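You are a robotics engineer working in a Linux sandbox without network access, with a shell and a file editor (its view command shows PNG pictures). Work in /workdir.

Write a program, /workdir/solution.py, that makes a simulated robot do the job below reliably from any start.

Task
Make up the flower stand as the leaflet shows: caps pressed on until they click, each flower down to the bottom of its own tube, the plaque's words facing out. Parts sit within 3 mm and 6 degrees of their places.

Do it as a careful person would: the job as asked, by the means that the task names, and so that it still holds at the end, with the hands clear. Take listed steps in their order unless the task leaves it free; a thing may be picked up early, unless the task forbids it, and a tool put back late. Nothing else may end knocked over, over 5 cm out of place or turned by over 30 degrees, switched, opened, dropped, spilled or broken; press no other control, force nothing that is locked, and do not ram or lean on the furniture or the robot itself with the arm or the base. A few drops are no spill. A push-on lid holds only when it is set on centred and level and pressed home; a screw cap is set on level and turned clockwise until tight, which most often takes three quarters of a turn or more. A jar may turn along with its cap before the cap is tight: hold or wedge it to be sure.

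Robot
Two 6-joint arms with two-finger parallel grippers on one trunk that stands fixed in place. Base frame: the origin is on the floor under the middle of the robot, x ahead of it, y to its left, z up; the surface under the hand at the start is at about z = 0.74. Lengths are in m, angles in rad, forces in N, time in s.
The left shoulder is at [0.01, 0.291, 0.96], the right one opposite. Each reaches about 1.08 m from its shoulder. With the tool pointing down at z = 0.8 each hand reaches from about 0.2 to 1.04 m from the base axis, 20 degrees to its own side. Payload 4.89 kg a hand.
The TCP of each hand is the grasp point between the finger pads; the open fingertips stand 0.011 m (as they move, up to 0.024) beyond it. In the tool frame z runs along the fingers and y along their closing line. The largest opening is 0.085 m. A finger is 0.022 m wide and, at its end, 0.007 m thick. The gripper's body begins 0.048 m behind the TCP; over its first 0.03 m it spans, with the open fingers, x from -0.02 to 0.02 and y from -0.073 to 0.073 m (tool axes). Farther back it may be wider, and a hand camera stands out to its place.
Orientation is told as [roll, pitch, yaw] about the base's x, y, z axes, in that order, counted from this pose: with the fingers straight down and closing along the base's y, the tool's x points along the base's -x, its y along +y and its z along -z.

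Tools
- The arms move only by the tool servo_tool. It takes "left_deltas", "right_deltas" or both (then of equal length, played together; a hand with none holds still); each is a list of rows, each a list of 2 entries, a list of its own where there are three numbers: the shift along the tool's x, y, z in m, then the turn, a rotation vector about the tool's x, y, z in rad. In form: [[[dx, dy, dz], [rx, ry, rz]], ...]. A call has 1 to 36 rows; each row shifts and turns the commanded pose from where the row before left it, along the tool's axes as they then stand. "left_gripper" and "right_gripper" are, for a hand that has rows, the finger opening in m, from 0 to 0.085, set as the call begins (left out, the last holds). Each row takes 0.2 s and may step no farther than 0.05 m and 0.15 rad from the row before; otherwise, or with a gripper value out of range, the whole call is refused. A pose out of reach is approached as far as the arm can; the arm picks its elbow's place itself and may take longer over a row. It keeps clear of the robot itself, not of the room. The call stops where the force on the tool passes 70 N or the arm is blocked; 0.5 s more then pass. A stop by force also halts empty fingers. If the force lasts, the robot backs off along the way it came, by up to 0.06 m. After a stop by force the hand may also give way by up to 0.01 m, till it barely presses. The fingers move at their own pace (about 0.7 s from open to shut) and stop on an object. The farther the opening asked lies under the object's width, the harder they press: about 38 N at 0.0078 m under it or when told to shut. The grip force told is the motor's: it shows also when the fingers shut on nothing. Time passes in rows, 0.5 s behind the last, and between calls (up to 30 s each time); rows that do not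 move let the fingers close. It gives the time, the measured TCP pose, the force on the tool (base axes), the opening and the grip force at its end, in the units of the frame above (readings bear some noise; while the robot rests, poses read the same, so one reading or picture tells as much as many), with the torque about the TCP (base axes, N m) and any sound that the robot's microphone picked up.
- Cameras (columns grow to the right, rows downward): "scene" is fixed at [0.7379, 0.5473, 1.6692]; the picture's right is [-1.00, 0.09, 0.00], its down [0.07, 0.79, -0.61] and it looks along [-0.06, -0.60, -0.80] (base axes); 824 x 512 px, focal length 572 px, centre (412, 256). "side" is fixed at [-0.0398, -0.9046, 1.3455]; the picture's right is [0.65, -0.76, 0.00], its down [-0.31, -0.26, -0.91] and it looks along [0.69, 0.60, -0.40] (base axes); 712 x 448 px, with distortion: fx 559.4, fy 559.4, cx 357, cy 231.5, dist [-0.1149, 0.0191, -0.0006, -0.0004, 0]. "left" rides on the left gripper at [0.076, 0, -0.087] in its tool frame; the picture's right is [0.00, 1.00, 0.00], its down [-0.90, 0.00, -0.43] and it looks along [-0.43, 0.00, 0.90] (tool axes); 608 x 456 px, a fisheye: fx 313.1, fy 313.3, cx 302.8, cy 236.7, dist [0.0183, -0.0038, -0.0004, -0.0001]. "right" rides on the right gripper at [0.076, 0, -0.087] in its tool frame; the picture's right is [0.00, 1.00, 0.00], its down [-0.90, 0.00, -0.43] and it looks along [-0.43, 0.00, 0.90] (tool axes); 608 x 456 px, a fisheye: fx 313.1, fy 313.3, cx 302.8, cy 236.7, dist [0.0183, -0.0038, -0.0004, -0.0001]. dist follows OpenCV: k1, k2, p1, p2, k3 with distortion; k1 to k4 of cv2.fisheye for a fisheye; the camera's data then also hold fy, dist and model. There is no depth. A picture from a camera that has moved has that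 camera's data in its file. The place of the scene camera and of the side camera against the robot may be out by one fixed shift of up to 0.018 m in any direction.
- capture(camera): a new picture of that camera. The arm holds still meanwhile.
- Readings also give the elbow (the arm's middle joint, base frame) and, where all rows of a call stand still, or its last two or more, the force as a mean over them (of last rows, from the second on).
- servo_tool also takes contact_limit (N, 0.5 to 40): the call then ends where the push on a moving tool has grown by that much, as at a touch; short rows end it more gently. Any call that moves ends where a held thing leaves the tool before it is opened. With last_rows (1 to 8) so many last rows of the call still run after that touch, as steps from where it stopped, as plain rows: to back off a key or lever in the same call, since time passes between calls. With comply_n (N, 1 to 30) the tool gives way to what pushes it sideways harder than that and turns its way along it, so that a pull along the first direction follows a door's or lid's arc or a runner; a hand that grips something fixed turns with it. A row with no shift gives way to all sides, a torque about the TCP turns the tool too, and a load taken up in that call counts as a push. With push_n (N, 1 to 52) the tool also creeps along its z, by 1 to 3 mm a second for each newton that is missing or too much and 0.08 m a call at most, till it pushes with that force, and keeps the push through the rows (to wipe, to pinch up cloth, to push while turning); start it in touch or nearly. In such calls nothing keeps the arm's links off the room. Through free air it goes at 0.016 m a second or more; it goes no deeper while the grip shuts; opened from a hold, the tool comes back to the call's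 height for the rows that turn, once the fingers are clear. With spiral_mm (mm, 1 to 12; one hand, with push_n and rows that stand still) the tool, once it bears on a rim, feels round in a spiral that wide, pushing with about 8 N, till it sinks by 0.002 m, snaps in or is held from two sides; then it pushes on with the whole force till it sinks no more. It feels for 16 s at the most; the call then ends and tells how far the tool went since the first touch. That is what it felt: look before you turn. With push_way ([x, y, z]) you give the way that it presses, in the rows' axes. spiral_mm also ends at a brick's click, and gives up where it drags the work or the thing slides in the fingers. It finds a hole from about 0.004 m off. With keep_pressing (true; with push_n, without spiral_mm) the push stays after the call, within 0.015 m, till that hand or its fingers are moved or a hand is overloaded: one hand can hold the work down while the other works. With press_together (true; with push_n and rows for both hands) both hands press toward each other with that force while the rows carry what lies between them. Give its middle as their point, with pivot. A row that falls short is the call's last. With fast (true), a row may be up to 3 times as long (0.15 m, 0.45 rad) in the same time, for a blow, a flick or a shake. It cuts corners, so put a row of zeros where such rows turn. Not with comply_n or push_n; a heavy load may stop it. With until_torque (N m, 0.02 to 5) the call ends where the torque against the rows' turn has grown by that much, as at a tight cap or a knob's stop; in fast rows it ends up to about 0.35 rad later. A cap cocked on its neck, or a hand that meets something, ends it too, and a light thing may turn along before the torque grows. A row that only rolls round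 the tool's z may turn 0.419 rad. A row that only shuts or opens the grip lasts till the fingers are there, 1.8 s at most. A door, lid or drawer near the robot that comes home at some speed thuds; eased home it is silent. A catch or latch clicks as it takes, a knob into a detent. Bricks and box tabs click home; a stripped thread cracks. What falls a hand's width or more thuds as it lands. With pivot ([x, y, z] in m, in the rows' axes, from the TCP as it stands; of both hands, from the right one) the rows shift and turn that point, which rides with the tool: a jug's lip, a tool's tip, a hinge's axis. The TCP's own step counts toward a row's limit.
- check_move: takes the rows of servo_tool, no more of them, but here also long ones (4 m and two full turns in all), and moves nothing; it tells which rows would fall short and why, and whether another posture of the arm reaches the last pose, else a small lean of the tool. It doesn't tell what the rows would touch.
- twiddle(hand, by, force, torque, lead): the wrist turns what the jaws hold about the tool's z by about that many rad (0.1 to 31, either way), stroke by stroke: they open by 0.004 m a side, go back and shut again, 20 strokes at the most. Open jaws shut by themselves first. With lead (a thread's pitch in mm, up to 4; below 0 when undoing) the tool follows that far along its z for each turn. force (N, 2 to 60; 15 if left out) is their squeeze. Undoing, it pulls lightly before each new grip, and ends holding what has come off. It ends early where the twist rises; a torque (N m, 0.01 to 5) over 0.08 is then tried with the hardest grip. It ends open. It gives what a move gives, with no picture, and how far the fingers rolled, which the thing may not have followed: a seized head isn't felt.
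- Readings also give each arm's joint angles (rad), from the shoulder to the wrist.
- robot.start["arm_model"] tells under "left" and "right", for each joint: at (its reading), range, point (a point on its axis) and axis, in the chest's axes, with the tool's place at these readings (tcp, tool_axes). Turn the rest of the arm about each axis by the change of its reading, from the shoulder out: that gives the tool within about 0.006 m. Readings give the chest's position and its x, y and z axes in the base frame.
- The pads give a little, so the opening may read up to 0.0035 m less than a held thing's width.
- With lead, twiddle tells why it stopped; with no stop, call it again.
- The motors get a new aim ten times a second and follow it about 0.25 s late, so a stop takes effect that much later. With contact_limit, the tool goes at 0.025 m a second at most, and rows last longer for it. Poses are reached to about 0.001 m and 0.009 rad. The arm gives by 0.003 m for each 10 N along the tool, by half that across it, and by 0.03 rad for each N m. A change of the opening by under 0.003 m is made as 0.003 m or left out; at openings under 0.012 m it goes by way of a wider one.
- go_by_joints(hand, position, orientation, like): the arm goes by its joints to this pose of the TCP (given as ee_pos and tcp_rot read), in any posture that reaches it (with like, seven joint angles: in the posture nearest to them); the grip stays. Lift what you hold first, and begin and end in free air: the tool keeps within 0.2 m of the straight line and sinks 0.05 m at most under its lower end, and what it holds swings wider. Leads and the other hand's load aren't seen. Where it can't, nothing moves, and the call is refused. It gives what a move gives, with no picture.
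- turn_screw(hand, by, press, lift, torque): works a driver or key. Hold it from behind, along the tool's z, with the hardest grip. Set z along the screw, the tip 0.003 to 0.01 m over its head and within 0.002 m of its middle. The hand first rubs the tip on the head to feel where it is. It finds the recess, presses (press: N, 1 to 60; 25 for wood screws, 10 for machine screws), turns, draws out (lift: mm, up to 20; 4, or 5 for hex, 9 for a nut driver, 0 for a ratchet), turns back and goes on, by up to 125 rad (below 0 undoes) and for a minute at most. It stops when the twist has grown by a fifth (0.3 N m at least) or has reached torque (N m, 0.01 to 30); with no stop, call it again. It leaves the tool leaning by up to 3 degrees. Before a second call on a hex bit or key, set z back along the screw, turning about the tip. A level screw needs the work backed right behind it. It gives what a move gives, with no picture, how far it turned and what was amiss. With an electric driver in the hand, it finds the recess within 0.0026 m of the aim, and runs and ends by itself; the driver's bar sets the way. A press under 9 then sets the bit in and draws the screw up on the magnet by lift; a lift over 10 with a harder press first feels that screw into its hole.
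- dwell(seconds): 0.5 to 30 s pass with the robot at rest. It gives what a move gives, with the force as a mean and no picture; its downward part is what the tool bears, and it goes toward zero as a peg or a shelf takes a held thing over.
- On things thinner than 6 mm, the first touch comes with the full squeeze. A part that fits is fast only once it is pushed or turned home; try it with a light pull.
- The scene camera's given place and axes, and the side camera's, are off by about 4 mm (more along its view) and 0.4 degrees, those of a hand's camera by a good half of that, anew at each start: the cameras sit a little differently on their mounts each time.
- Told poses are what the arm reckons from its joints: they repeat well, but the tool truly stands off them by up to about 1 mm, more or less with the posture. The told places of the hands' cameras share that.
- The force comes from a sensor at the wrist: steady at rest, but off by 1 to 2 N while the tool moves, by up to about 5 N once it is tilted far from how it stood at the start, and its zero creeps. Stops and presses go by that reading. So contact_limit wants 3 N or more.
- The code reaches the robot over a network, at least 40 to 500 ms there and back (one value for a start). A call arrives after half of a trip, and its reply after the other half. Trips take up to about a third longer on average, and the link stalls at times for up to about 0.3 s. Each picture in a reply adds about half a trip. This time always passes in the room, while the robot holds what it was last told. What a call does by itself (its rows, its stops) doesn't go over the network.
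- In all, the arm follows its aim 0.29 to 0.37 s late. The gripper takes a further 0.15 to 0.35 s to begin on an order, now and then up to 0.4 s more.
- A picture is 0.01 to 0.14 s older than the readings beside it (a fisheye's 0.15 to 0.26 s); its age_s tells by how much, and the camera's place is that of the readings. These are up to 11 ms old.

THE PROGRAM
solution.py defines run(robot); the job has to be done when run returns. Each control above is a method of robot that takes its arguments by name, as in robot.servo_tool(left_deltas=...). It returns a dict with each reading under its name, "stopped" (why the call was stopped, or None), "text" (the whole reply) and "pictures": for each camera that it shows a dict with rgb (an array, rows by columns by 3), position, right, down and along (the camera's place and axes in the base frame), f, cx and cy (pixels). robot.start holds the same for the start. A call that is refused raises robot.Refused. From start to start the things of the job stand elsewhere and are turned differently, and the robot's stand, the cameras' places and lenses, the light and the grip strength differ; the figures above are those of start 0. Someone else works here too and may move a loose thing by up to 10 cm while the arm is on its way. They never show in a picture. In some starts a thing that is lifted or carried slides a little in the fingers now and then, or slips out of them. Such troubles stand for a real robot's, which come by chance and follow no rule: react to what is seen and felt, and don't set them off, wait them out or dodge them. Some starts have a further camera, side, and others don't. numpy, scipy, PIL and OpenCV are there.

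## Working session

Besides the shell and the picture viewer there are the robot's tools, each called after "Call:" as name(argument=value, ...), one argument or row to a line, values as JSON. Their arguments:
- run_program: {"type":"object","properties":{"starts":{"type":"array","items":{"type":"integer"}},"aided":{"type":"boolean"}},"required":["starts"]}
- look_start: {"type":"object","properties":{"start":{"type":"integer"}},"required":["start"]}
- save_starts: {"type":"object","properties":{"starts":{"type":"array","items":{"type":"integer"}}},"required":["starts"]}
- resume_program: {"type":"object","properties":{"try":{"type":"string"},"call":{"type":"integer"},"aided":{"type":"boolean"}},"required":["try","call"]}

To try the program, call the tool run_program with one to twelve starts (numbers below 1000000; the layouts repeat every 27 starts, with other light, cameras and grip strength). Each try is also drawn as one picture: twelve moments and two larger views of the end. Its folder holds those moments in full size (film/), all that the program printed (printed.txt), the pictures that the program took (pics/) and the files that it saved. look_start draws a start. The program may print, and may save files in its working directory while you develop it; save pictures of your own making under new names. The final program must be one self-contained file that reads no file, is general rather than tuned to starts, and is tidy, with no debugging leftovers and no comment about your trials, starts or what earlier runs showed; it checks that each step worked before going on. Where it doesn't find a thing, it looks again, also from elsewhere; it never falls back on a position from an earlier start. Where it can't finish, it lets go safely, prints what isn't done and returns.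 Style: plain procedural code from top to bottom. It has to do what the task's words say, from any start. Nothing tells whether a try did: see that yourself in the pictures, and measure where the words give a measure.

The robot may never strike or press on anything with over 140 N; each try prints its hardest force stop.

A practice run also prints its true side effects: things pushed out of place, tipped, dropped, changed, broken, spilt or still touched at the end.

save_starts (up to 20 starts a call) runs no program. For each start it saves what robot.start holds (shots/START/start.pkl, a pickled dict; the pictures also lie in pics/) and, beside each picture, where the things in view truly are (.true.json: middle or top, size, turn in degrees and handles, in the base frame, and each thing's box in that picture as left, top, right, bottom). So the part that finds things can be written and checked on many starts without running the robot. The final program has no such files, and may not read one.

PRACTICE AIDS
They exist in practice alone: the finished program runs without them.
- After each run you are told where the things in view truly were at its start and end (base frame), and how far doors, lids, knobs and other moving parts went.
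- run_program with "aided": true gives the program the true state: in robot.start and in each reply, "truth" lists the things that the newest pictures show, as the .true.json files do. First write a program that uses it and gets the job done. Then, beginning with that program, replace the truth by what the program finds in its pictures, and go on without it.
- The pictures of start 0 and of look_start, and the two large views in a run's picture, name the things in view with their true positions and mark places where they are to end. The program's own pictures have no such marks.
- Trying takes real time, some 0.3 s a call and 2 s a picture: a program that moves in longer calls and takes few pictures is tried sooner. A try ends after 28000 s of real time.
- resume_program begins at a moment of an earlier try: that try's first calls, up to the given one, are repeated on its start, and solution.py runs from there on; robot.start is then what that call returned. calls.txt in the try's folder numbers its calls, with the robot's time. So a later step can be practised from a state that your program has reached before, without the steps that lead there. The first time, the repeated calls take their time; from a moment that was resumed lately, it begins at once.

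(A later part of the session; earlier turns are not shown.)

```bash
cd /workdir; cat src/a_geometry.py src/b_models.py src/c_camera.py
```

```text
"""Makes up the flower stand: posts, plaque, top rail, tubes, caps and flowers."""
import itertools
import math

import cv2
import numpy as np
from numpy.linalg import inv
from scipy import ndimage
from scipy.spatial import cKDTree
from scipy.spatial.transform import Rotation

HANDS = ('left', 'right')
OTHER = {'left': 'right', 'right': 'left'}
SIDE = {'left': 1.0, 'right': -1.0}
TABLE = 0.74
WIDE = 0.085
EX, EY, UP = np.eye(3)
DOWNWARD = np.diag([-1.0, 1.0, -1.0, 1.0])
S = {}


class Trouble(Exception):
    """A step did not work; it may be tried again."""


# ------------------------------------------------------------------ geometry

def shift(x=0.0, y=0.0, z=0.0):
    T = np.eye(4)
    T[:3, 3] = x, y, z
    return T


def turn(x=0.0, y=0.0, z=0.0):
    T = np.eye(4)
    T[:3, :3] = cv2.Rodrigues(np.array([x, y, z], float))[0]
    return T


def small(v):
    return shift(*v[:3]) @ turn(*v[3:])


def apply(T, points):
    return np.asarray(points) @ T[:3, :3].T + T[:3, 3]


def rotvec(T):
    return Rotation.from_matrix(T[:3, :3]).as_rotvec()


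def norm(v):
    return np.linalg.norm(v, axis=-1)


def unit(v):
    v = np.asarray(v, float)
    return v / (norm(v)[..., None] + 1e-12)


def wrap(a):
    return (a + np.pi) % (2 * np.pi) - np.pi


def angle(a, b):
    return math.atan2(norm(np.cross(a, b)), np.dot(a, b))


def swing(a, b):
    """The least turn that brings direction a to direction b."""
    return turn(*unit(np.cross(a, b)) * angle(a, b))


def frame(origin, z, y):
    """The pose at origin with its z along z and its y as near to y as may be."""
    z = unit(z)
    x = np.cross(y, z)
    x = unit(x if norm(x) > 1e-6 else np.cross(np.roll(y, 1), z))
    T = shift(*origin)
    T[:3, :3] = np.column_stack([x, np.cross(z, x), z])
    return T


def placed(T, origin):
    return shift(*(origin - T[:3, 3])) @ T


def at_height(T, z):
    return shift(z=z - T[2, 3]) @ T


def apart(A, B):
    """Distance and angle between two poses."""
    return norm(A[:3, 3] - B[:3, 3]), norm(rotvec(inv(A) @ B))


def tool_pose(p, yaw=0.0, lean=0.0):
    """Tool pose at p. With lean > 0 the fingers point that far towards the heading yaw."""
    return shift(*p) @ turn(z=yaw) @ turn(y=-lean) @ DOWNWARD


def box(centre, size):
    return np.array([np.subtract(centre, np.divide(size, 2)), np.add(centre, np.divide(size, 2))])


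def box_distance(points, boxes):
    """Signed distance from each point to the nearest box."""
    d = np.abs(points[:, None] - boxes.mean(1)) - (boxes[:, 1] - boxes[:, 0]) / 2
    return (norm(np.maximum(d, 0)) + np.minimum(d.max(2), 0)).min(1)


def box_points(boxes, pitch, skin=True):
    """A lattice of points on the boxes' surfaces, or throughout them."""
    out = []
    for low, high in boxes:
        axes = [np.linspace(a, b, math.ceil((b - a) / pitch) + 1) for a, b in zip(low, high)]
        p = np.stack(np.meshgrid(*axes), -1).reshape(-1, 3)
        out.append(p[((p == low) | (p == high)).any(1)] if skin else p)
    return np.vstack(out)


def first_hit(eye, points, solids):
    """At what share of the way from the eye to each point the first solid is met. A solid is a pose with its boxes."""
    out = np.ones(len(points))
    for T, boxes in solids:
        start = apply(inv(T), eye)
        way = apply(inv(T), points) - start
        t = (boxes - start)[None] / (way[:, None, None] + 1e-12)
        enter, leave = t.min(2).max(2), t.max(2).min(2)
        out = np.minimum(out, np.where((enter < leave) & (leave > 0), enter, 1).min(1))
    return out


def hidden(eye, points, solids):
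    return first_hit(eye, points, solids) < 1


# ------------------------------------------------------------------ the robot's shape

def fingertip(opening):
    """How far the fingertips stand beyond the TCP."""
    return math.sqrt(0.0575 ** 2 - (opening / 2 - 0.0055) ** 2) - 0.033


def hand_boxes(opening):
    """Boxes in the tool frame: in pairs round the fingers, from their tips back; then round the gripper's body and its camera."""
    h, t = opening / 2, fingertip(opening)
    finger = np.array([[(-0.011, h, t - 0.012), (0.011, h + 0.009, t)],
                       [(-0.011, h, t - 0.038), (0.011, h + 0.016, t - 0.012)],
                       [(-0.0135, h + 0.002, t - 0.05), (0.0135, h + 0.031, t - 0.036)],
                       [(-0.0145, h / 2, t - 0.072), (0.0145, h / 2 + 0.048, t - 0.048)],
                       [(-0.0195, h / 2, t - 0.072), (0.0195, h + 0.02, t - 0.048)]])
    body = np.array([[(-0.02, -0.07, -0.11), (0.02, 0.07, -0.05)],
                     [(-0.038, -0.04, -0.16), (0.038, 0.04, -0.075)],
                     [(0.04, -0.025, -0.13), (0.108, 0.025, -0.072)]])
    return np.vstack([*np.stack([finger, np.sort(finger * (1, -1, 1), axis=1)], 1), body])


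def arm_solution(hand, T):
    """Joint angles, spare reach and the corners of the arm's links at a tool pose."""
    side, z = SIDE[hand], T[:3, 2]
    root = np.array([0.06, 0.42 * side, 0.96])
    w = T[:3, 3] - 0.242 * z - root
    heading = math.atan2(w[1], w[0]) + side * math.asin(0.134 / max(math.hypot(w[0], w[1]), 0.14))
    u = np.array([math.cos(heading), math.sin(heading), 0.0])
    n = np.array([-u[1], u[0], 0.0])
    a = unit([-z[2] * n[1], z[2] * n[0], z[0] * n[1] - z[1] * n[0]])
    wrist = w - 0.1 * a
    r, h = wrist @ u, wrist[2]
    elbow = math.acos(min(1.0, max(-1.0, (r * r + h * h - 0.425 ** 2 - 0.392 ** 2) / (2 * 0.425 * 0.392))))
    shoulder = math.atan2(r, h) - math.atan2(0.392 * math.sin(elbow), 0.425 + 0.392 * math.cos(elbow))
    pitch = shoulder + elbow + math.atan2(a[2], a @ u)
    bend = math.acos(min(1.0, max(-1.0, side * (z @ n))))
    roll = math.atan2(a @ T[:3, 1], -a @ T[:3, 0])
    middle = 0.425 * (math.sin(shoulder) * u + math.cos(shoulder) * UP)
    links = root + np.array([w + 0.09 * z, w, wrist, r * u + h * UP, middle, middle - 0.134 * side * n, -0.134 * side * n])
    return np.array([heading, shoulder, elbow, pitch, bend, roll]), 0.817 - math.hypot(r, h), links


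def ease(hand, T):
    """How well the arm reaches a pose: 1 for easily, 0 or less for not at all."""
    (heading, _, elbow, pitch, bend, roll), spare, links = arm_solution(hand, T)
    off_trunk = math.hypot(max(abs(links[5, 0]) - 0.2, 0.0), max(SIDE[hand] * links[5, 1], 0.0))
    return min(1.0, (spare - 0.012) / 0.06, (2.6 - elbow) / 0.3, (pitch + 1.0) / 0.3, (bend - 0.56) / 0.15, (2.79 - bend) / 0.3,
               (2.95 - abs(roll)) / 0.2, (SIDE[hand] * heading + 1.25) / 0.2, (off_trunk - 0.11) / 0.03)


def arm_points(hand, T):
    """Points along the middle of the arm's links, from the wrist to the shoulder."""
    links = arm_solution(hand, T)[2]
    return np.vstack([np.linspace(a, b, n) for a, b, n in zip(links, links[1:], (3, 4, 4, 10, 3, 8))])


# ------------------------------------------------------------------ the parts' shapes
# A row of edges holds a point, the edge's direction and the normals of the two faces that meet there.

def line_edges(a, b, n1, n2, pitch):
    count = max(2, round(norm(b - a) / pitch))
    share = np.linspace(0.0, 1.0, count) * 0.9 + 0.05 if count > 4 else np.linspace(0.25, 0.75, count)
    return np.hstack([a + share[:, None] * (b - a), np.tile(np.r_[unit(b - a), n1, n2], (count, 1))])


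def box_edges(corners, pitch=0.004):
    centre, half, out = corners.mean(0), np.diag(corners[1] - corners[0]) / 2, []
    for k, s, t in itertools.product(range(3), (-1, 1), (-1, 1)):
        a, b = s * half[k - 1], t * half[k - 2]
        out.append(line_edges(centre + a + b - half[k], centre + a + b + half[k], unit(a), unit(b), pitch))
    return np.vstack(out)


def rim_edges(centre, radius, facing, outward, count=24):
    a = (np.arange(count) + 0.5) * 2 * np.pi / count
    radial = np.stack([np.cos(a), np.sin(a), 0 * a], 1)
    return np.hstack([centre + radius * radial, np.cross(UP, radial), np.tile(facing * UP, (count, 1)), outward * radial])


def slot_edges(centre, size, facing):
    half, out = np.diag([size[0], size[1], 0.0]) / 2, []
    for k, s in itertools.product((0, 1), (-1, 1)):
        middle = centre + s * half[k]
        out.append(line_edges(middle - half[1 - k], middle + half[1 - k], facing * UP, -s * unit(half[k]), 0.004))
    return np.vstack(out)


def hole_edges(y, z, facing):
    """The row of four round holes between two mortises that base and rail share."""
    return np.vstack([rim_edges((x, y, z), 0.0135, facing, -1) for x in SOCKETS]
                     + [slot_edges((x, y, z), (0.0112, 0.0312), facing) for x in MORTISES])


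def shape(colour, boxes, edges=(), holes=(), barrel=None, flips=()):
    """A part's model. A barrel is (radius, low end, high end) round z; flips are the turns that leave it alike."""
    boxes = np.array(boxes)
    edges = np.vstack([np.zeros((0, 12)), *edges] + ([] if barrel else [box_edges(b) for b in boxes]))
    holes = np.vstack([np.zeros((0, 12)), *holes])
    skin = box_points(boxes, 0.012 if colour == 'paper' else 0.005)
    alike = [np.eye(4)] + [turn(*np.pi * axis) for axis in flips]
    if barrel:
        skin[:, :2] *= 1.12 * np.abs(skin[:, :2]).max(1, keepdims=True) / (norm(skin[:, :2])[:, None] + 1e-9)
        alike = [turn(z=a) for a in np.arange(24) * np.pi / 12]
    return dict(colour=colour, boxes=boxes, edges=edges, holes=holes, barrel=barrel, skin=skin, alike=alike)


def flower_shape(stem, neck, length, width):
    """Stem, calyx and head. The origin is the stem's tip; z runs up the stem."""
    boxes = [box((0, 0, (low + high) / 2), (size, size, high - low))
             for low, high, size in ((0, stem, 0.005), (stem, neck, 0.011), (neck, length, 0.9 * width))]
    return shape('stem', boxes, [rim_edges((0, 0, 0), 0.0027, -1, 1, 8)], barrel=(0.0027, 0.0, stem))


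SOCKETS = (-0.093, -0.031, 0.031, 0.093)
MORTISES = (-0.137, 0.137)
ROW, SLOT = 0.008, -0.030
FLOWERS = {'rose': (0.136, 0.148, 0.184, 0.045), 'daisy': (0.175, 0.183, 0.196, 0.052),
           'gerbera': (0.142, 0.148, 0.159, 0.055), 'carnation': (0.163, 0.18, 0.219, 0.051)}
SHAPES = {
    'base': shape('slate', [box((0, 0, -0.012), (0.32, 0.084, 0.024))],
                  holes=[hole_edges(ROW, 0, 1), slot_edges((0, SLOT, 0), (0.0712, 0.0042), 1)]),
    'rail': shape('walnut', [box((0, 0, 0), (0.31, 0.048, 0.012))],
                  holes=[hole_edges(0, 0.006, 1), hole_edges(0, -0.006, -1)], flips=(EX, EY, UP)),
    'post': shape('walnut', [box((0, 0, 0), (0.018, 0.048, 0.0514)), box((0, 0, 0), (0.01, 0.03, 0.0794))], flips=(EX, EY, UP)),
    'plaque': shape('warm', [box((0, 0, 0), (0.07, 0.003, 0.052))]),
    'holder': shape('warm', [box((0, 0, 0), (0.07, 0.003, 0.052)), box((0, 0, -0.022), (0.1, 0.04, 0.02))]),
    'block': shape('warm', [box((0, 0, -0.022), (0.1, 0.04, 0.02))]),
    'leaflet': shape('paper', [box((0, 0.002, 0), (0.42, 0.004, 0.314))]),
    'backdrop': shape('paper', [box((0, 0.105, 0.03), (0.254, 0.14, 0.06)), box((0, 0.11, 0.09), (0.254, 0.08, 0.06)),
                                box((0, 0.115, 0.145), (0.254, 0.03, 0.05)), box((0, 0.238, 0.25), (1.7, 0.001, 0.5))]),
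    'tube': shape('glass', [box((0, 0, 0), (0.022, 0.022, 0.115))], [rim_edges((0, 0, 0.0575), 0.0125, 1, 1)],
                  barrel=(0.0125, -0.045, 0.0575)),
    'tint': shape('glass', [box((0, 0, 0), (0.022, 0.022, 0.115))],
                  [rim_edges((0, 0, 0.0575), 0.0125, 1, 1), rim_edges((0, 0, -0.058), 0.0105, -1, 1, 16)], barrel=(0.0106, -0.055, 0.052)),
    'cap': shape('rubber', [box((0, 0, 0), (0.028, 0.028, 0.014))],
                 [rim_edges((0, 0, z), 0.0155, np.sign(z), 1, 36) for z in (-0.007, 0.007)],
                 [rim_edges((0, 0, 0.007), 0.006, 1, -1, 12)], barrel=(0.0155, -0.007, 0.007)),
    **{name: flower_shape(*sizes) for name, sizes in FLOWERS.items()}}

PARTS = ('rail', 'post', 'plaque', 'tube', 'cap', *FLOWERS)

# The slots in the order of work: the part, where its origin ends in the base's frame, and how far it goes in.
HOLE_DEPTH, TUBE_TOP, FLOWER_DEPTH = 0.016, 0.099, 0.1155
SLOTS = ([('post', (x, ROW, 0.0257), 0.0148) for x in MORTISES]
         + [('plaque', (0, SLOT, 0.026 - HOLE_DEPTH), HOLE_DEPTH), ('rail', (0, ROW, 0.0574), 0.0148)]
         + [('tube', (x, ROW, TUBE_TOP - 0.0575), 0.0634 + HOLE_DEPTH) for x in SOCKETS]
         + [('cap', (x, ROW, TUBE_TOP - 0.002), 0.009) for x in SOCKETS]
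         + sorted([(name, (x, ROW, TUBE_TOP + 0.005 - FLOWER_DEPTH), FLOWER_DEPTH) for name, x in zip(FLOWERS, SOCKETS)],
                  key=lambda entry: FLOWERS[entry[0]][2]))

# The room that the stand takes up, in the base's frame.
ENVELOPE = np.array([box((0, ROW, 0.1), (0.32, 0.05, 0.2)), box((0, SLOT, 0.05), (0.08, 0.02, 0.1))])

# Shut jaws would crush a stem. These openings, 5 mm or more apart, are reached exactly and keep the squeeze light.
STEM_GRIP = (0.010, 0.0047)


# ------------------------------------------------------------------ pictures

MOUNT = frame((0.0757, 0, -0.0875), (-0.43, 0, 0.9028), -EX)

# Colours by their difference from the table's: hue in degrees, strength, and the log of brightness.
COLOURS = {'table': ((-181, 181), (0.0, 0.06), (-1.2, 9)),
           'paper': ((-155, -100), (0.045, 0.115), (-0.05, 9)),
           'slate': ((-150, -108), (0.145, 0.28), (-2.5, 0.2)),
           'grey': ((-165, -95), (0.0, 0.28), (-1.2, 9)),
           'walnut': ((-20, 54), (0.07, 0.55), (-2.2, -0.2)),
           'warm': ((35, 80), (0.06, 0.55), (-0.9, 9)),
           'glass': ((72, 165), (0.06, 0.33), (-0.7, 0.3)),
           'rubber': ((145, 170), (0.55, 9), (-2.2, 9)),
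           'stem': ((104, 134), (0.17, 0.9), (-1.6, 0.1)),
           'rose': ((30, 62), (0.55, 9), (-2.2, 9)),
           'daisy': ((-64, -40), (0.18, 0.58), (-2.2, 9)),
           'gerbera': ((-34, 2), (0.25, 9), (-2.2, 9)),
           'carnation': ((84, 103), (0.35, 9), (-2.2, 9)),
           'usable': ((-181, 181), (0.0, 99), (-99, 99))}
BIT = {name: 1 << k for k, name in enumerate(COLOURS)}


def camera_pose(view):
    return view['tool'] @ S['mount'][view['hand']] @ MOUNT


def project(view, points):
    """Pixels of base-frame points in a fisheye view."""
    x, y, z = np.moveaxis(apply(inv(camera_pose(view)).astype(points.dtype), points), -1, 0)
    f, fy, cx, cy, k = view['lens']
    r = np.sqrt(x * x + y * y) + 1e-9
    t = np.arctan2(r, z)
    q = np.minimum(t * t, 2.5)
    s = t * (1 + q * (k[0] + q * (k[1] + q * (k[2] + q * k[3])))) / r
    return np.stack([cx + f * x * s, cy + fy * y * s], -1)


def sample(image, uv, smooth=True):
    """The image's values at pixels; zero outside."""
    flat = uv.reshape(-1, 2).astype(np.float32)
    grid = np.pad(flat, ((0, 512 - len(flat) % 512), (0, 0))).reshape(-1, 512, 2)
    out = cv2.remap(image, grid, None, cv2.INTER_LINEAR if smooth else cv2.INTER_NEAREST)
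    return out.reshape((-1,) + image.shape[2:])[:len(flat)].reshape(uv.shape[:-1] + image.shape[2:])


def light_at(view, uv):
    """The light at pixels, as a share of the table's."""
    return sample(view['light'], uv) * np.float32(1 / 2000)


def shows(view, colour, points):
    return sample(view['colours'], project(view, points), False) & BIT[colour] > 0


def coarse_rays(view):
    """The directions of every fourth pixel in the base frame, and their angles off the camera's axis."""
    f, fy, cx, cy, k = view['lens']
    rows, columns = view['rgb'].shape[:2]
    x, y = np.meshgrid((np.arange(1.5, columns, 4) - cx) / f, (np.arange(1.5, rows, 4) - cy) / fy)
    r = t = np.hypot(x, y) + 1e-9
    for _ in range(4):
        t = r / np.polyval([*k[::-1], 1], t * t)
    return np.stack([x / r * np.sin(t), y / r * np.sin(t), np.cos(t)], -1) @ camera_pose(view)[:3, :3].T, t


def table_colour(view, logs, on_table):
    """The log colour of the table in this view: the commonest colour there, near what it was before."""
    values = logs[on_table]
    tint = values[:, [0, 2]] - values[:, [1]]
    known = S['tints'][view['hand']]
    centre = np.median(known, 0) if known else np.median(values, 0)
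    for radius in (0.04, 0.025):
        near = norm(tint - (centre[[0, 2]] - centre[1])) < radius
        if near.sum() < 300:
            return centre
        centre = np.median(values[near], 0)
    known.append(centre)
    return centre


def make_view(hand, picture, tool, solids):
    """A picture with its pose and each pixel's colours. The solids are the robot's parts that may hide things."""
    rgb = np.asarray(picture['rgb'])
    view = dict(hand=hand, tool=tool, rgb=rgb,
                lens=(picture['f'], picture['fy'], picture['cx'], picture['cy'], [float(k) for k in picture['dist']]))
    rays, off_axis = coarse_rays(view)
    eye = camera_pose(view)[:3, 3]
    covered = hidden(eye, eye + rays.reshape(-1, 3), solids).reshape(off_axis.shape)
    free = cv2.erode(np.uint8(~covered & (off_axis < 1.08)), np.ones((3, 3))) > 0
    logs = np.log(cv2.GaussianBlur(rgb.astype(np.float32), (0, 0), 0.7) + 2)
    floor = eye + rays * ((TABLE - eye[2]) / np.minimum(rays[..., 2:], -1e-3))
    on_table = free & (np.abs(floor[..., 0] - 0.6) < 0.3) & (np.abs(floor[..., 1]) < 0.6)
    view['table'] = table_colour(view, logs[2::4, 2::4], on_table)
    view['light'] = np.uint16(np.minimum(2000 * (rgb / np.exp(view['table'])) ** 2.2, 65535))
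    red, green, blue = np.moveaxis(logs - view['table'].astype(np.float32), -1, 0)
    measures = np.degrees(np.arctan2(green - blue, red - green)), np.hypot(green - blue, red - green), green
    view['colours'] = np.zeros(rgb.shape[:2], np.uint16)
    for name, bounds in COLOURS.items():
        inside = np.logical_and.reduce([(m >= low) & (m < high) for m, (low, high) in zip(measures, bounds)])
        view['colours'] |= inside * np.uint16(BIT[name])
    view['colours'] *= cv2.resize(np.uint8(free), rgb.shape[1::-1], interpolation=cv2.INTER_NEAREST)
    return view


def colour_mask(view, colour):
    return np.uint8(view['colours'] & BIT[colour] > 0)


# ------------------------------------------------------------------ fitting a shape to pictures

def outline(model, eye, with_holes):
    """The edges that show from an eye point, all in the part's frame, and which of them bound the part."""
    edges, holes = model['edges'], model['holes']
    rows = [edges, holes[(np.sum(holes[:, 6:9] * unit(eye - holes[:, :3]), 1) > 0.2) & with_holes]]
    if model['barrel']:
        radius, low, high = model['barrel']
        towards = unit(eye * (1, 1, 0))
        lean = min(radius / (norm(eye[:2]) + 1e-9), 1.0)
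        for s in (-1, 1):
            n = lean * towards + s * math.sqrt(1 - lean * lean) * np.cross(UP, towards)
            rows.append(line_edges(radius * n + low * UP, radius * n + high * UP, unit(n + towards), unit(n - towards), 0.004))
    rows = np.vstack(rows)
    sight = unit(eye - rows[:, :3])
    first, second = np.sum(rows[:, 6:9] * sight, 1) > 0, np.sum(rows[:, 9:] * sight, 1) > 0
    keep = (first | second) & (norm(np.cross(rows[:, 3:6], sight)) > 0.25)
    if not model['barrel']:
        keep &= ~hidden(eye, rows[:, :3], [(np.eye(4), model['boxes'] + [[2e-4], [-2e-4]])])
    return rows[keep], (first != second)[keep]


def find_edges(view, model, T, reach, by_colour, solids):
    """Looks across each edge of the posed model for the picture's edge.

    Gives rows of: the model's point, the way across, the offset found along it, a pixel's size there (zero if
    no edge was found) and whether the edge bounds the part.
    """
    eye = camera_pose(view)[:3, 3]
    if model is SHAPES['tube'] and abs(unit(eye - T[:3, 3]) @ T[:3, 2]) < 0.7:
        model = SHAPES['tint']
    rows, bounding = outline(model, apply(inv(T), eye), not by_colour)
    points, along, outward = apply(T, rows[:, :3]), rows[:, 3:6] @ T[:3, :3].T, (rows[:, 6:9] + rows[:, 9:]) @ T[:3, :3].T
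    uv = project(view, points)
    keep = (sample(colour_mask(view, 'usable'), uv, False) > 0) & ~hidden(eye, points, solids) & (bounding | (not by_colour))
    keep &= (uv.min(1) > reach + 3) & ((view['rgb'].shape[1::-1] - uv).min(1) > reach + 3)
    tinted = (rows[:, 2] < 0.055) & (model is SHAPES['tint'])
    keep &= bounding | ~tinted
    points, along, outward, uv, bounding, tinted = (a[keep] for a in (points, along, outward, uv, bounding, tinted))
    if not len(points):
        return np.zeros((0, 9))
    across = unit(np.cross(along, points - eye))
    across *= np.where(np.sum(across * outward, 1) < 0, -1, 1)[:, None]
    step = project(view, points + 1e-4 * across) - uv
    pixel = 1e-4 / norm(step)
    s = np.arange(-reach - 2, reach + 2.1, 1 / 3)
    spots = (uv[:, None, None] + s[:, None, None] * unit(step)[:, None, None]
             + np.array([-1.2, 0, 1.2])[:, None] * unit(project(view, points + 1e-4 * along) - uv)[:, None, None])
    if by_colour:
        profile = sample(colour_mask(view, model['colour']) * 255, spots).mean(2) / 255
        slope, least = -3 * ndimage.gaussian_filter1d(profile, 4, axis=1, order=1), 0.15
    else:
        light = light_at(view, spots).mean(2)
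        profile = light / (2.2 * (light.mean((1, 2), keepdims=True) + 0.01) ** 0.55)
        profile = profile @ np.array([[1 / 3, 2, 0], [1 / 3, -2, -2], [1 / 3, 0, 2]])
        slope, least = 3 * norm(ndimage.gaussian_filter1d(profile, 2.5, axis=1, order=1)), 0.018
        green = np.log(light[tinted] + 0.01) @ (-0.5, 1, -0.5)  # from the side, glass shows by its tint alone
        slope[tinted] = -1.5 * ndimage.gaussian_filter1d(green, 3.5, axis=1, order=1)
    left, middle, right, s = slope[:, 4:-6], slope[:, 5:-5], slope[:, 6:-4], s[5:-5]
    peaks = (middle > least) & (middle >= left) & (middle > right) & (middle > 0.3 * middle.max(1, keepdims=True))
    best = np.argmax(peaks * np.sqrt(np.abs(middle)) * np.exp(-(s / reach) ** 2), 1)
    left, middle, right, found = (a[np.arange(len(best)), best] for a in (left, middle, right, peaks))
    offset = s[best] + (left - right) / np.minimum(left - 2 * middle + right, -1e-9) / 6
    return np.column_stack([points, across, offset * found * pixel, pixel * found, bounding])


def lever(T, rows):
    """How the edges move across themselves as the pose T shifts and turns along its own axes."""
    across = rows[:, 3:6] @ T[:3, :3]
    return np.hstack([across, np.cross(apply(inv(T), rows[:, :3]), across)])


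def solve(J, rows, drift, sigma, reach):
    """The step that best explains the edges' offsets, heeding outliers little and the guess by its sigma."""
    found = rows[:, 7] > 0
    J, offsets = J[found] / rows[found, 7:8], rows[found, 6] / rows[found, 7]
    step, sigma = np.zeros(len(sigma)), np.asarray(sigma)
    for scale in np.geomspace(reach, reach / 4, 6):
        weight = 1 / (1 + ((offsets - J @ step) / scale) ** 2) ** 2 / max(1.0, reach / 3) ** 2
        step = np.linalg.solve(J.T @ (J * weight[:, None]) + np.diag(sigma ** -2.0), J.T @ (weight * offsets) - drift / sigma ** 2)
    return step


def fit(kind, guess, views, sigma, rough=(), fine=(3, 2, 1.5), solids=()):
    """Fits a part's pose to the views, first by its colour and then by the pictures' edges.

    Gives the pose and the share of the part's outline that the pictures bear out.
    """
    model, T = SHAPES[kind], guess
    for by_colour, reach in [(True, r) for r in rough] + [(False, r) for r in fine]:
        rows = np.vstack([find_edges(view, model, T, reach, by_colour, solids) for view in views])
        drift = inv(guess) @ T
        T = T @ small(solve(lever(T, rows), rows, np.r_[drift[:3, 3], rotvec(drift)], sigma, reach))
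    met = np.abs(rows[:, 6]) < 0.7 * reach * rows[:, 7]
    support = met[rows[:, 8] > 0].sum() / (rows[:, 8].sum() + 5)
    if kind in ('base', 'rail'):  # only ends and holes tell where a long part is along its length
        crosswise = met[np.abs(rows[:, 3:6] @ T[:3, 0]) > 0.7]
        support = (support + (crosswise.sum() + 5 * support) / (len(crosswise) + 5)) / 2
    return T, support


def calibrate(views, base):
    """Finds how the cameras sit on the hands from views of the base, and the base's pose with it."""
    base = at_height(base, TABLE + 0.024)
    sigma = np.r_[[0.05, 0.05, 0.0002, 0.001, 0.001, 0.5], np.tile([0.002] * 3 + [0.004] * 3 + [0.001] * 3, 2)]
    total, slack = np.zeros(len(sigma)), {hand: np.zeros(3) for hand in HANDS}
    for reach in (8, 6, 4, 3, 2, 1.5):
        J, found = [], []
        for view in views:
            rows = find_edges(view, SHAPES['base'], shift(*slack[view['hand']]) @ base, reach, False, ())
            first = 6 + 9 * HANDS.index(view['hand'])
            J.append(np.zeros((len(rows), len(sigma))))
            J[-1][:, :6] = lever(base, rows)
            J[-1][:, first:first + 9] = np.hstack([-lever(view['tool'] @ S['mount'][view['hand']] @ MOUNT, rows), rows[:, 3:6]])
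            found.append(rows)
        step = solve(np.vstack(J), np.vstack(found), total, sigma, reach)
        total += step
        base = base @ small(step[:6])
        for hand, change in zip(HANDS, step[6:].reshape(2, 9)):
            S['mount'][hand] = S['mount'][hand] @ MOUNT @ small(change[:6]) @ inv(MOUNT)
            slack[hand] += change[6:]
    return base
```

```bash
cd /workdir; cat src/d_survey.py src/f_stock.py
```

```text
# ------------------------------------------------------------------ what stands where

CELL = 0.005
CORNER = np.array([0.2, -0.85, TABLE + CELL / 2])
CELLS = (210, 330, 42)
VOTED = ('paper', 'slate', 'walnut', 'warm', 'glass', 'rubber', 'stem', *FLOWERS)
LEAFLET_SLOPE = 0.522
LEAST_MERIT = {'leaflet': 0.1, 'tube': 0.11, 'post': 0.3, 'holder': 0.3, **dict.fromkeys(FLOWERS, 0.4)}


def cells_round(centre, radius):
    """A slice of the survey's grid round a place, and the places of its cells."""
    low = np.clip((np.asarray(centre[:2]) - radius - CORNER[:2]) // CELL, 0, np.subtract(CELLS[:2], 1)).astype(int)
    high = np.clip((np.asarray(centre[:2]) + radius - CORNER[:2]) // CELL + 1, low + 1, CELLS[:2]).astype(int)
    cut = np.s_[low[0]:high[0], low[1]:high[1], 0:CELLS[2]]
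    axes = [np.float32(index * CELL + first) for index, first in zip(np.ogrid[cut], CORNER)]
    return cut, np.stack(np.broadcast_arrays(*axes), -1)


def carve(view, radius):
    """Marks the cells that this view shows to be empty: a colour tells how high its thing can be at the most.

    Gives the cells' slice, their pixels, which of them the leaflet leaves in sight, and which are empty.
    """
    ceiling = np.full(view['colours'].shape, 255, np.uint8)
    for colour, millimetres in (('warm', 62), ('grey', 0), ('table', 0)):
        ceiling[colour_mask(view, colour) > 0] = millimetres
    ceiling = cv2.dilate(cv2.medianBlur(ceiling, 3), np.ones((5, 5)))
    eye, rays = camera_pose(view)[:3, 3], coarse_rays(view)[0]
    depth = first_hit(eye, eye + rays.reshape(-1, 3), solids_of(screens())).reshape(rays.shape[:2]).astype(np.float32)
    cut, cells = cells_round(eye, radius)
    uv = project(view, cells)
    in_sight = norm(cells - eye.astype(np.float32)) < sample(cv2.erode(depth, np.ones((3, 3))), (uv - 1.5) / 4, False) + 0.005
    empty = in_sight & (255 - sample(255 - ceiling, uv, False) < (cells[..., 2] - TABLE) * 1000)
    S['empty'][cut] |= empty
    return cut, uv, in_sight, empty


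def tally(views):
    """For each cell and colour, the percentage of the views that show the colour there."""
    S['empty'], seen, doubt = np.zeros(CELLS, bool), np.zeros(CELLS, np.uint8), np.ones(CELLS, np.float32)
    votes = S['votes'] = {colour: np.zeros(CELLS, np.uint8) for colour in VOTED}
    for view in views:
        cut, uv, in_sight, empty = carve(view, 0.45)
        thick = cv2.dilate(colour_mask(view, 'stem'), np.ones((3, 3))) * np.uint16(BIT['stem'])
        colours = sample(view['colours'] | thick, uv, False) * in_sight
        seen[cut] += colours & BIT['usable'] > 0
        doubt[cut][empty & (colours > 0)] = 0.3
        for colour in VOTED:
            votes[colour][cut] += colours & BIT[colour] > 0
    weight = 100 * np.float32(seen > 1) / (seen + 1)
    for colour, count in votes.items():
        count[:] = np.rint(count * weight * (1 if colour in ('paper', 'slate', 'stem') else doubt))
    broad = ndimage.maximum_filter(ndimage.minimum_filter(votes['glass'], 9), 31)  # green furniture is no tube
    votes['glass'] -= np.minimum(votes['glass'], broad)
    votes['paper'][:CELLS[0] // 3] = 0  # nor is the floor round the robot a leaflet
    S['seen'] = seen


def mean_vote(colour, points, turns, spots):
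    """The mean share of the votes at the points, for each of many ways to turn and place them."""
    out = []
    for k in range(0, len(spots), 1000):
        places = (turns[k:k + 1000] @ points.T + (spots[k:k + 1000] - CORNER)[..., None]).swapaxes(0, 1) / CELL
        out.append(ndimage.map_coordinates(S['votes'][colour], places, np.float32, order=1, mode='nearest').mean(1) / 100)
    return np.concatenate(out)


def forget(kind, T, margin=0.006):
    """Takes a part that is accounted for out of the votes."""
    cut, cells = cells_round(T[:3, 3], 0.26)
    votes = S['votes'][SHAPES[kind]['colour']][cut]
    live = votes > 0
    votes[live] *= box_distance(apply(inv(T), cells[live]), SHAPES[kind]['boxes']) > margin


def pattern(kind):
    """Points of a part where its colour is to be, and where not, with their weights. The first of them mark its bulk."""
    model, dice = SHAPES[kind], np.random.default_rng(0)
    boxes, colour = model['boxes'], model['colour']
    low, high = boxes[:, 0].min(0), boxes[:, 1].max(0)
    if kind in FLOWERS:
        stem = np.linspace(0.004, boxes[1, 1, 2], 30)[:, None] * UP
        aside = stem + 0.014 * np.tile([EX, EY, -EX, -EY, unit(EX + EY)], (6, 1))
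        bloom = boxes[2].mean(0) + dice.uniform(-0.3, 0.3, (20, 3)) * (boxes[2, 1] - boxes[2, 0])
        return [(kind, bloom, 1.0), ('stem', stem, 1.0), ('stem', aside, -1.0)]
    if kind == 'leaflet':
        (rest, height), = resting_poses(kind)
        foot = dice.uniform((-0.24, -0.1, CELL / 2), (0.24, 0.02, CELL / 2), (400, 3))
        covered = (np.abs(foot[:, 0]) < 0.21) & (foot[:, 1] > -0.07)
        foot = apply(inv(shift(z=height) @ rest), foot)
        return [(colour, foot[covered], 1.0), (colour, foot[~covered], -1.0)]
    inside = dice.permutation(box_points(boxes, 0.004 if norm(high - low) < 0.2 else 0.008, False))[:90]
    around = dice.uniform(low - 0.014, high + 0.014, (3000, 3))
    return [(colour, inside, 1.0), (colour, around[box_distance(around, boxes) > 0.006][:150], -0.8)]


def resting_poses(kind):
    """The ways in which a part may rest: each a turn, and the heights of its origin over the table."""
    side, edge, level = turn(y=np.pi / 2), turn(x=np.pi / 2), np.eye(4)
    ways = {'base': [(level, 0.024)], 'holder': [(level, 0.032)], 'leaflet': [(turn(x=-LEAFLET_SLOPE), 0.142)],
            'rail': [(level, 0.006), (edge, 0.024)], 'post': [(level, 0.0405), (side, 0.009), (edge, 0.024)],
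            'plaque': [(edge, 0.0015)], 'tube': [(level, 0.0655), (level, 0.0575), (side, 0.0125)], 'cap': [(level, 0.007), (side, 0.0155)]}
    return ways.get(kind, [])


def search(kind, rest, height, dice):
    """The pose at which the votes fit a part best, and how well: near one way of resting, or with none anywhere."""
    terms, askew = pattern(kind), rest is None
    votes, pivot = S['votes'][terms[0][0]], terms[0][1].mean(0)
    if not askew:
        level = int(np.clip((height + rest[2, :3] @ pivot) / CELL, 0, 12))
        votes = votes[:, :, level:level + 1]
    votes = ndimage.uniform_filter(votes, 3, np.float32) if askew else votes
    cells = np.argwhere(votes > max(15, (0.7 if askew else 0.4) * votes.max()))
    if not len(cells):
        return 0.0, None
    count = 20000 if askew else 3000
    spots = cells[dice.integers(len(cells), size=count)] * CELL + CORNER
    if askew:
        turns = Rotation.from_quat(dice.normal(size=(count, 4))).as_matrix()
    else:
        span = 0.3 if kind == 'leaflet' else np.pi  # the leaflet faces the robot
        turns = Rotation.from_euler('z', dice.uniform(-span, span, count) - np.pi / 2).as_matrix() @ rest[:3, :3]
        spots[:, 2] = TABLE + height + rest[2, :3] @ pivot
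    size = np.ptp(SHAPES[kind]['skin'], axis=0).max()
    for spread in np.geomspace(0.012, 0.0015, 12):
        score = sum(weight * mean_vote(colour, points - pivot, turns, spots) for colour, points, weight in terms)
        order = np.argsort(-score)[:30]
        best = score[order[0]], frame(spots[order[0]], turns[order[0], :, 2], turns[order[0], :, 1]) @ shift(*-pivot)
        order = np.tile(order, 20)
        noise = dice.normal(0, spread, (len(order), 6)) * [1, 1, askew, askew / size, askew / size, 1.5 / size]
        noise[:30] = 0
        spots, turns = spots[order] + noise[:, :3], Rotation.from_rotvec(noise[:, 3:]).as_matrix() @ turns[order]
    return best


def nearest_views(views, place, count=5):
    """The nearest of the views that show a place."""
    solids = solids_of(screens())
    views = [view for view in views if shows(view, 'usable', place) and not hidden(camera_pose(view)[:3, 3], place[None], solids)]
    return sorted(views, key=lambda view: norm(camera_pose(view)[:3, 3] - place))[:count]


def freedom(kind, distance, turning):
    """How far a fit may move a part. Heavy things stay level, and a round part is not turned about its own axis."""
    if kind in ('base', 'holder'):
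        return [distance, distance, 0.0003, 0.0005, 0.0005, turning]
    return [distance] * 3 + [turning, turning, 1e-6 if SHAPES[kind]['barrel'] else turning]


def solids_of(things):
    return [(thing['T'], SHAPES[thing['kind']]['boxes']) for thing in things if thing['kind'] != 'tube']


def find(kind, views):
    """The likeliest pose of a part that is not yet accounted for, or None."""
    least = LEAST_MERIT.get(kind, 0.2)
    dice, best = np.random.default_rng(0), (least, None)
    anywhere = [] if kind in ('holder', 'leaflet') else [(None, None)] * 2
    for rest, height in resting_poses(kind) + anywhere:
        if rest is None and best[0] > (1.5 if kind == 'tube' else 2) * least:
            break
        score, T = search(kind, rest, height, dice)
        near = nearest_views(views, apply(T, SHAPES[kind]['boxes'][0].mean(0))) if score > 0.08 else []
        if near:
            T, support = fit(kind, T, near, freedom(kind, 0.005, 0.1), (10, 6, 4), (2, 1.5), solids_of(S['things']))
            merit = score * support * (0.85 if rest is None else 1)
            S.setdefault('dbg', []).append((kind, rest is None, round(float(score), 2), round(support, 2), T))
            best = max(best, (merit, T), key=lambda item: item[0])
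    return best[1]


def level_frame(kind, T):
    """The pose, for a round part turned about its own axis so that its y is level."""
    if not SHAPES[kind]['barrel']:
        return T
    return frame(T[:3, 3], T[:3, 2], np.cross(UP, T[:3, 2]) if abs(T[2, 2]) < 0.95 else EY)


def account_for(kind, T, slot=None):
    """Enters a thing in the list; from now on its model stands for it among the obstacles."""
    thing = dict(kind=kind, T=level_frame(kind, T), slot=slot)
    S['things'].append(thing)
    forget(kind, T)
    cut, cells = cells_round(T[:3, 3], 0.26)
    footprint = cKDTree(apply(T, SHAPES[kind]['skin'])[:, :2])
    S['empty'][cut] |= (footprint.query(cells[:, :, 0, :2], distance_upper_bound=0.009)[0] < 1)[..., None]
    return thing


def loose(kind):
    return [thing for thing in S['things'] if thing['kind'] == kind and thing['slot'] is None]


def screens():
    return loose('leaflet') + loose('backdrop')


def in_slot(slot):
    return next((thing for thing in S['things'] if thing['slot'] == slot), None)


def base_pose():
    return loose('base')[0]['T']


def seat(slot):
    return base_pose() @ shift(*SLOTS[slot][1])


def drop_from_list(thing):
    S['things'] = [other for other in S['things'] if other is not thing]


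# ------------------------------------------------------------------ taking stock

def sweep_table():
    """Pictures of the whole table from both hands."""
    for hand in HANDS:
        if S['things']:
            park(hand)
        open_wide(hand)
    spots = [(0.44, 0.47, 0.0), (0.65, 0.49, 0.0), (0.84, 0.48, 0.1), (0.81, 0.17, 0.1), (0.63, 0.16, 0.0), (0.44, 0.16, 0.0)]
    views = []
    for x, y, lean in spots:
        goals = {hand: tool_pose((x, y * SIDE[hand], 1.07), 0.0, lean) for hand in HANDS}
        play({hand: sweep(hand, S['aim'][hand], T) + [T] for hand, T in goals.items()})
        views += [look(hand) for hand in HANDS]
    return views


def words_seen(T, views):
    """How much the views speak for the words on the plaque's front at this pose: red lines on cream, not bare wood."""
    x, z = np.meshgrid(np.arange(-0.026, 0.026, 0.001), np.arange(-0.008, 0.02, 0.0005))
    face, total = apply(T, np.stack([x, np.full_like(x, -0.0015), z], -1)), 0.0
    for view in views:
        facing = unit(T[:3, 3] - camera_pose(view)[:3, 3]) @ T[:3, 1]
        if facing > 0.15 and shows(view, 'usable', face).all():
            red, green, blue = np.log(light_at(view, project(view, face)).mean(1) + 0.01).T
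            total += facing * (np.ptp(red + blue - 2 * green) + 0.5 - np.median(red - blue))
    return total


def facing_front(T, views):
    """The plaque's pose, turned so that its front is the face with the words."""
    return max((T, T @ turn(z=np.pi)), key=lambda P: words_seen(P, views))


def locate_base(views, known):
    """The base's pose, or None. It is sought at its place among the known things and anywhere; a bare base both ways round."""
    guesses = [thing['T'] for thing in known if thing['kind'] == 'base']
    fitted = [dict(thing, T=inv(guesses[0]) @ thing['T']) for thing in known if thing['slot'] is not None]
    T = search('base', *resting_poses('base')[0], np.random.default_rng(0))[1]
    near = [] if T is None else nearest_views(views, T[:3, 3], 6)
    if near:
        T = fit('base', T, near, freedom('base', 0.005, 0.1), (10, 6, 4), ())[0]
        ways = [P for P in (T, T @ turn(z=np.pi)) if not fitted or P[:3, 0] @ guesses[0][:3, 0] > 0]
        guesses += [P @ shift(x, y) for P in ways for x in (0, -0.01, 0.01, -0.02, 0.02) for y in (0, -0.008)]
    best = (0.45, None)
    for T in guesses:
        near = nearest_views(views, T[:3, 3], 6)
        if near and (best[0] < 0.8 or not known):
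            solids = solids_of([dict(thing, T=T @ thing['T']) for thing in fitted])
            T, support = fit('base', T, near, freedom('base', 0.004, 0.03), (), (8, 5, 3, 2), solids)
            best = max(best, (support, T), key=lambda item: item[0])
    print('  base found', round(best[0], 2))
    return best[1]


def list_leaflet(T, views):
    """Lists the leaflet, which stands on its level foot near the pose T, and what is behind it."""
    (rest, height), = resting_poses('leaflet')
    for _ in range(3):
        T = fit('leaflet', T, views, freedom('leaflet', 0.004, 0.01), (), (8, 4, 2))[0]
        foot = apply(T, (0, 0, -0.157))
        T = at_height(frame(foot, UP, np.cross(UP, T[:3, 0])) @ rest @ shift(z=0.157), TABLE + height)
    account_for('leaflet', T)
    account_for('backdrop', frame(foot, UP, EX))


def list_fixtures(views):
    """Lists the leaflet, the base, and the parts that are fitted to the base."""
    known = S['things']
    S['things'] = screens()
    tally(views)
    leaflet = S['things'][0]['T'] if S['things'] else find('leaflet', views)
    S['things'] = []
    if leaflet is not None:
        list_leaflet(leaflet, views)
    base = locate_base(views, known)
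    if base is None:
        S['things'] = known or S['things']
        gather_obstacles()
        raise Trouble('the base was not found')
    old = next((thing['T'] for thing in known if thing['kind'] == 'base'), base)
    account_for('base', base)
    for thing in known:
        if thing['slot'] is not None:
            account_for(thing['kind'], base @ inv(old) @ thing['T'], thing['slot'])


def missing(kind):
    """How many parts of a kind are not on the list."""
    return sum(entry[0] == kind for entry in SLOTS) - sum(thing['kind'] == kind for thing in S['things'])


def take_stock(views):
    """Lists all that the views show."""
    list_fixtures(views)
    S['views'] = views
    for kind in PARTS:
        for _ in range(missing(kind)):
            T = find('holder', views) if kind == 'plaque' else None
            if T is not None:
                account_for('block', T)
            else:
                T = find(kind, views)
            if T is None:
                break
            account_for(kind, facing_front(T, views) if kind == 'plaque' else T)
    print('  missing', [kind for kind in PARTS if missing(kind)])
    gather_obstacles()


def views_of_base(hand):
    """Pictures of the base from nearby, with the wrist turned three ways."""
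    views = []
    park(OTHER[hand])
    for yaw in (-1.6, 0.0, 1.6):
        poses = [tool_pose(base_pose()[:3, 3] + (-back, 0.02 * SIDE[hand], up), yaw)
                 for up in (0.16, 0.2, 0.26) for back in (0.0, 0.04, 0.08)]
        T = next((T for T in poses if ease(hand, T) > 0.2 and room_gap(hand, T) > 0.018), None)
        if T is not None:
            travel(hand, T)
            views.append(look(hand))
    return views


def views_from_elsewhere(views):
    """Pictures of the places that the sweep shows badly: the far side of the table, behind the leaflet and round the base."""
    targets = [np.array([0.95, y, TABLE]) for y in (-0.55, -0.3, 0.3, 0.55)] + [apply(base_pose(), (0, y, -0.024)) for y in (-0.07, 0.07)]
    targets += [apply(thing['T'], (x, 0.1, 0)) for thing in loose('backdrop') for x in (-0.2, 0.2)]
    solids, more = solids_of(S['things']), []
    for target in sorted(targets * 2, key=lambda spot: (spot[1] > 0, abs(spot[1]))):
        sights = np.array([unit(camera_pose(view)[:3, 3] - target) for view in nearest_views(views + more, target, 8)] + [UP])

        def rate(eye):
            sight = eye - target
            return 3 * norm(sight) + 2 * (sights @ unit(sight)).max() + 9 * hidden(eye, target[None] + 0.02 * UP, solids)[0]

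        hand = 'left' if target[1] > 0 else 'right'
        park(OTHER[hand])
        path = viewpoint(hand, target, rate, (0.26, 0.33))
        if path and apart(path[-1], S['aim'][hand])[0] > 0.01:
            move(hand, path)
            more.append(look(hand))
    return more


def survey():
    """Looks the table over and lists what is on it. The first time, it also finds how the cameras sit."""
    views = sweep_table()
    if not S['calibrated']:
        list_fixtures(views)
        calibrate(views, base_pose())
        take_stock(views)
        views += views_of_base('left') + views_of_base('right')
        calibrate(views, base_pose())
        S['calibrated'] = True
    take_stock(views)
    if any(missing(kind) for kind in PARTS):
        take_stock(views + views_from_elsewhere(views))


def shift_stand(base):
    """Takes the base, and all that is fitted to it, to be at a new pose."""
    change = base @ inv(base_pose())
    for thing in S['things']:
        if thing['kind'] == 'base' or thing['slot'] is not None:
            thing['T'] = change @ thing['T']


def find_base_again(hand):
    """Looks for the base round its last place with one hand, while the other holds a part."""
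    views = []
    for dx, dy in ((-0.08, -0.1), (0.04, -0.1), (0.04, 0.1), (-0.08, 0.1)):
        T = raised(hand, tool_pose(base_pose()[:3, 3] + (dx, dy, 0)), 1.06)
        path = route(hand, T) if arms_gap(hand, T) > 0 else None
        if path:
            move(hand, path)
            views.append(look(hand))
    known = {key: S[key] for key in ('things', 'empty', 'seen')}
    S['things'] = screens()
    tally(views)
    base = locate_base(views, known['things'])
    S.update(known)
    if base is None:
        raise Trouble('the base was not found')
    shift_stand(base)
    gather_obstacles()
```

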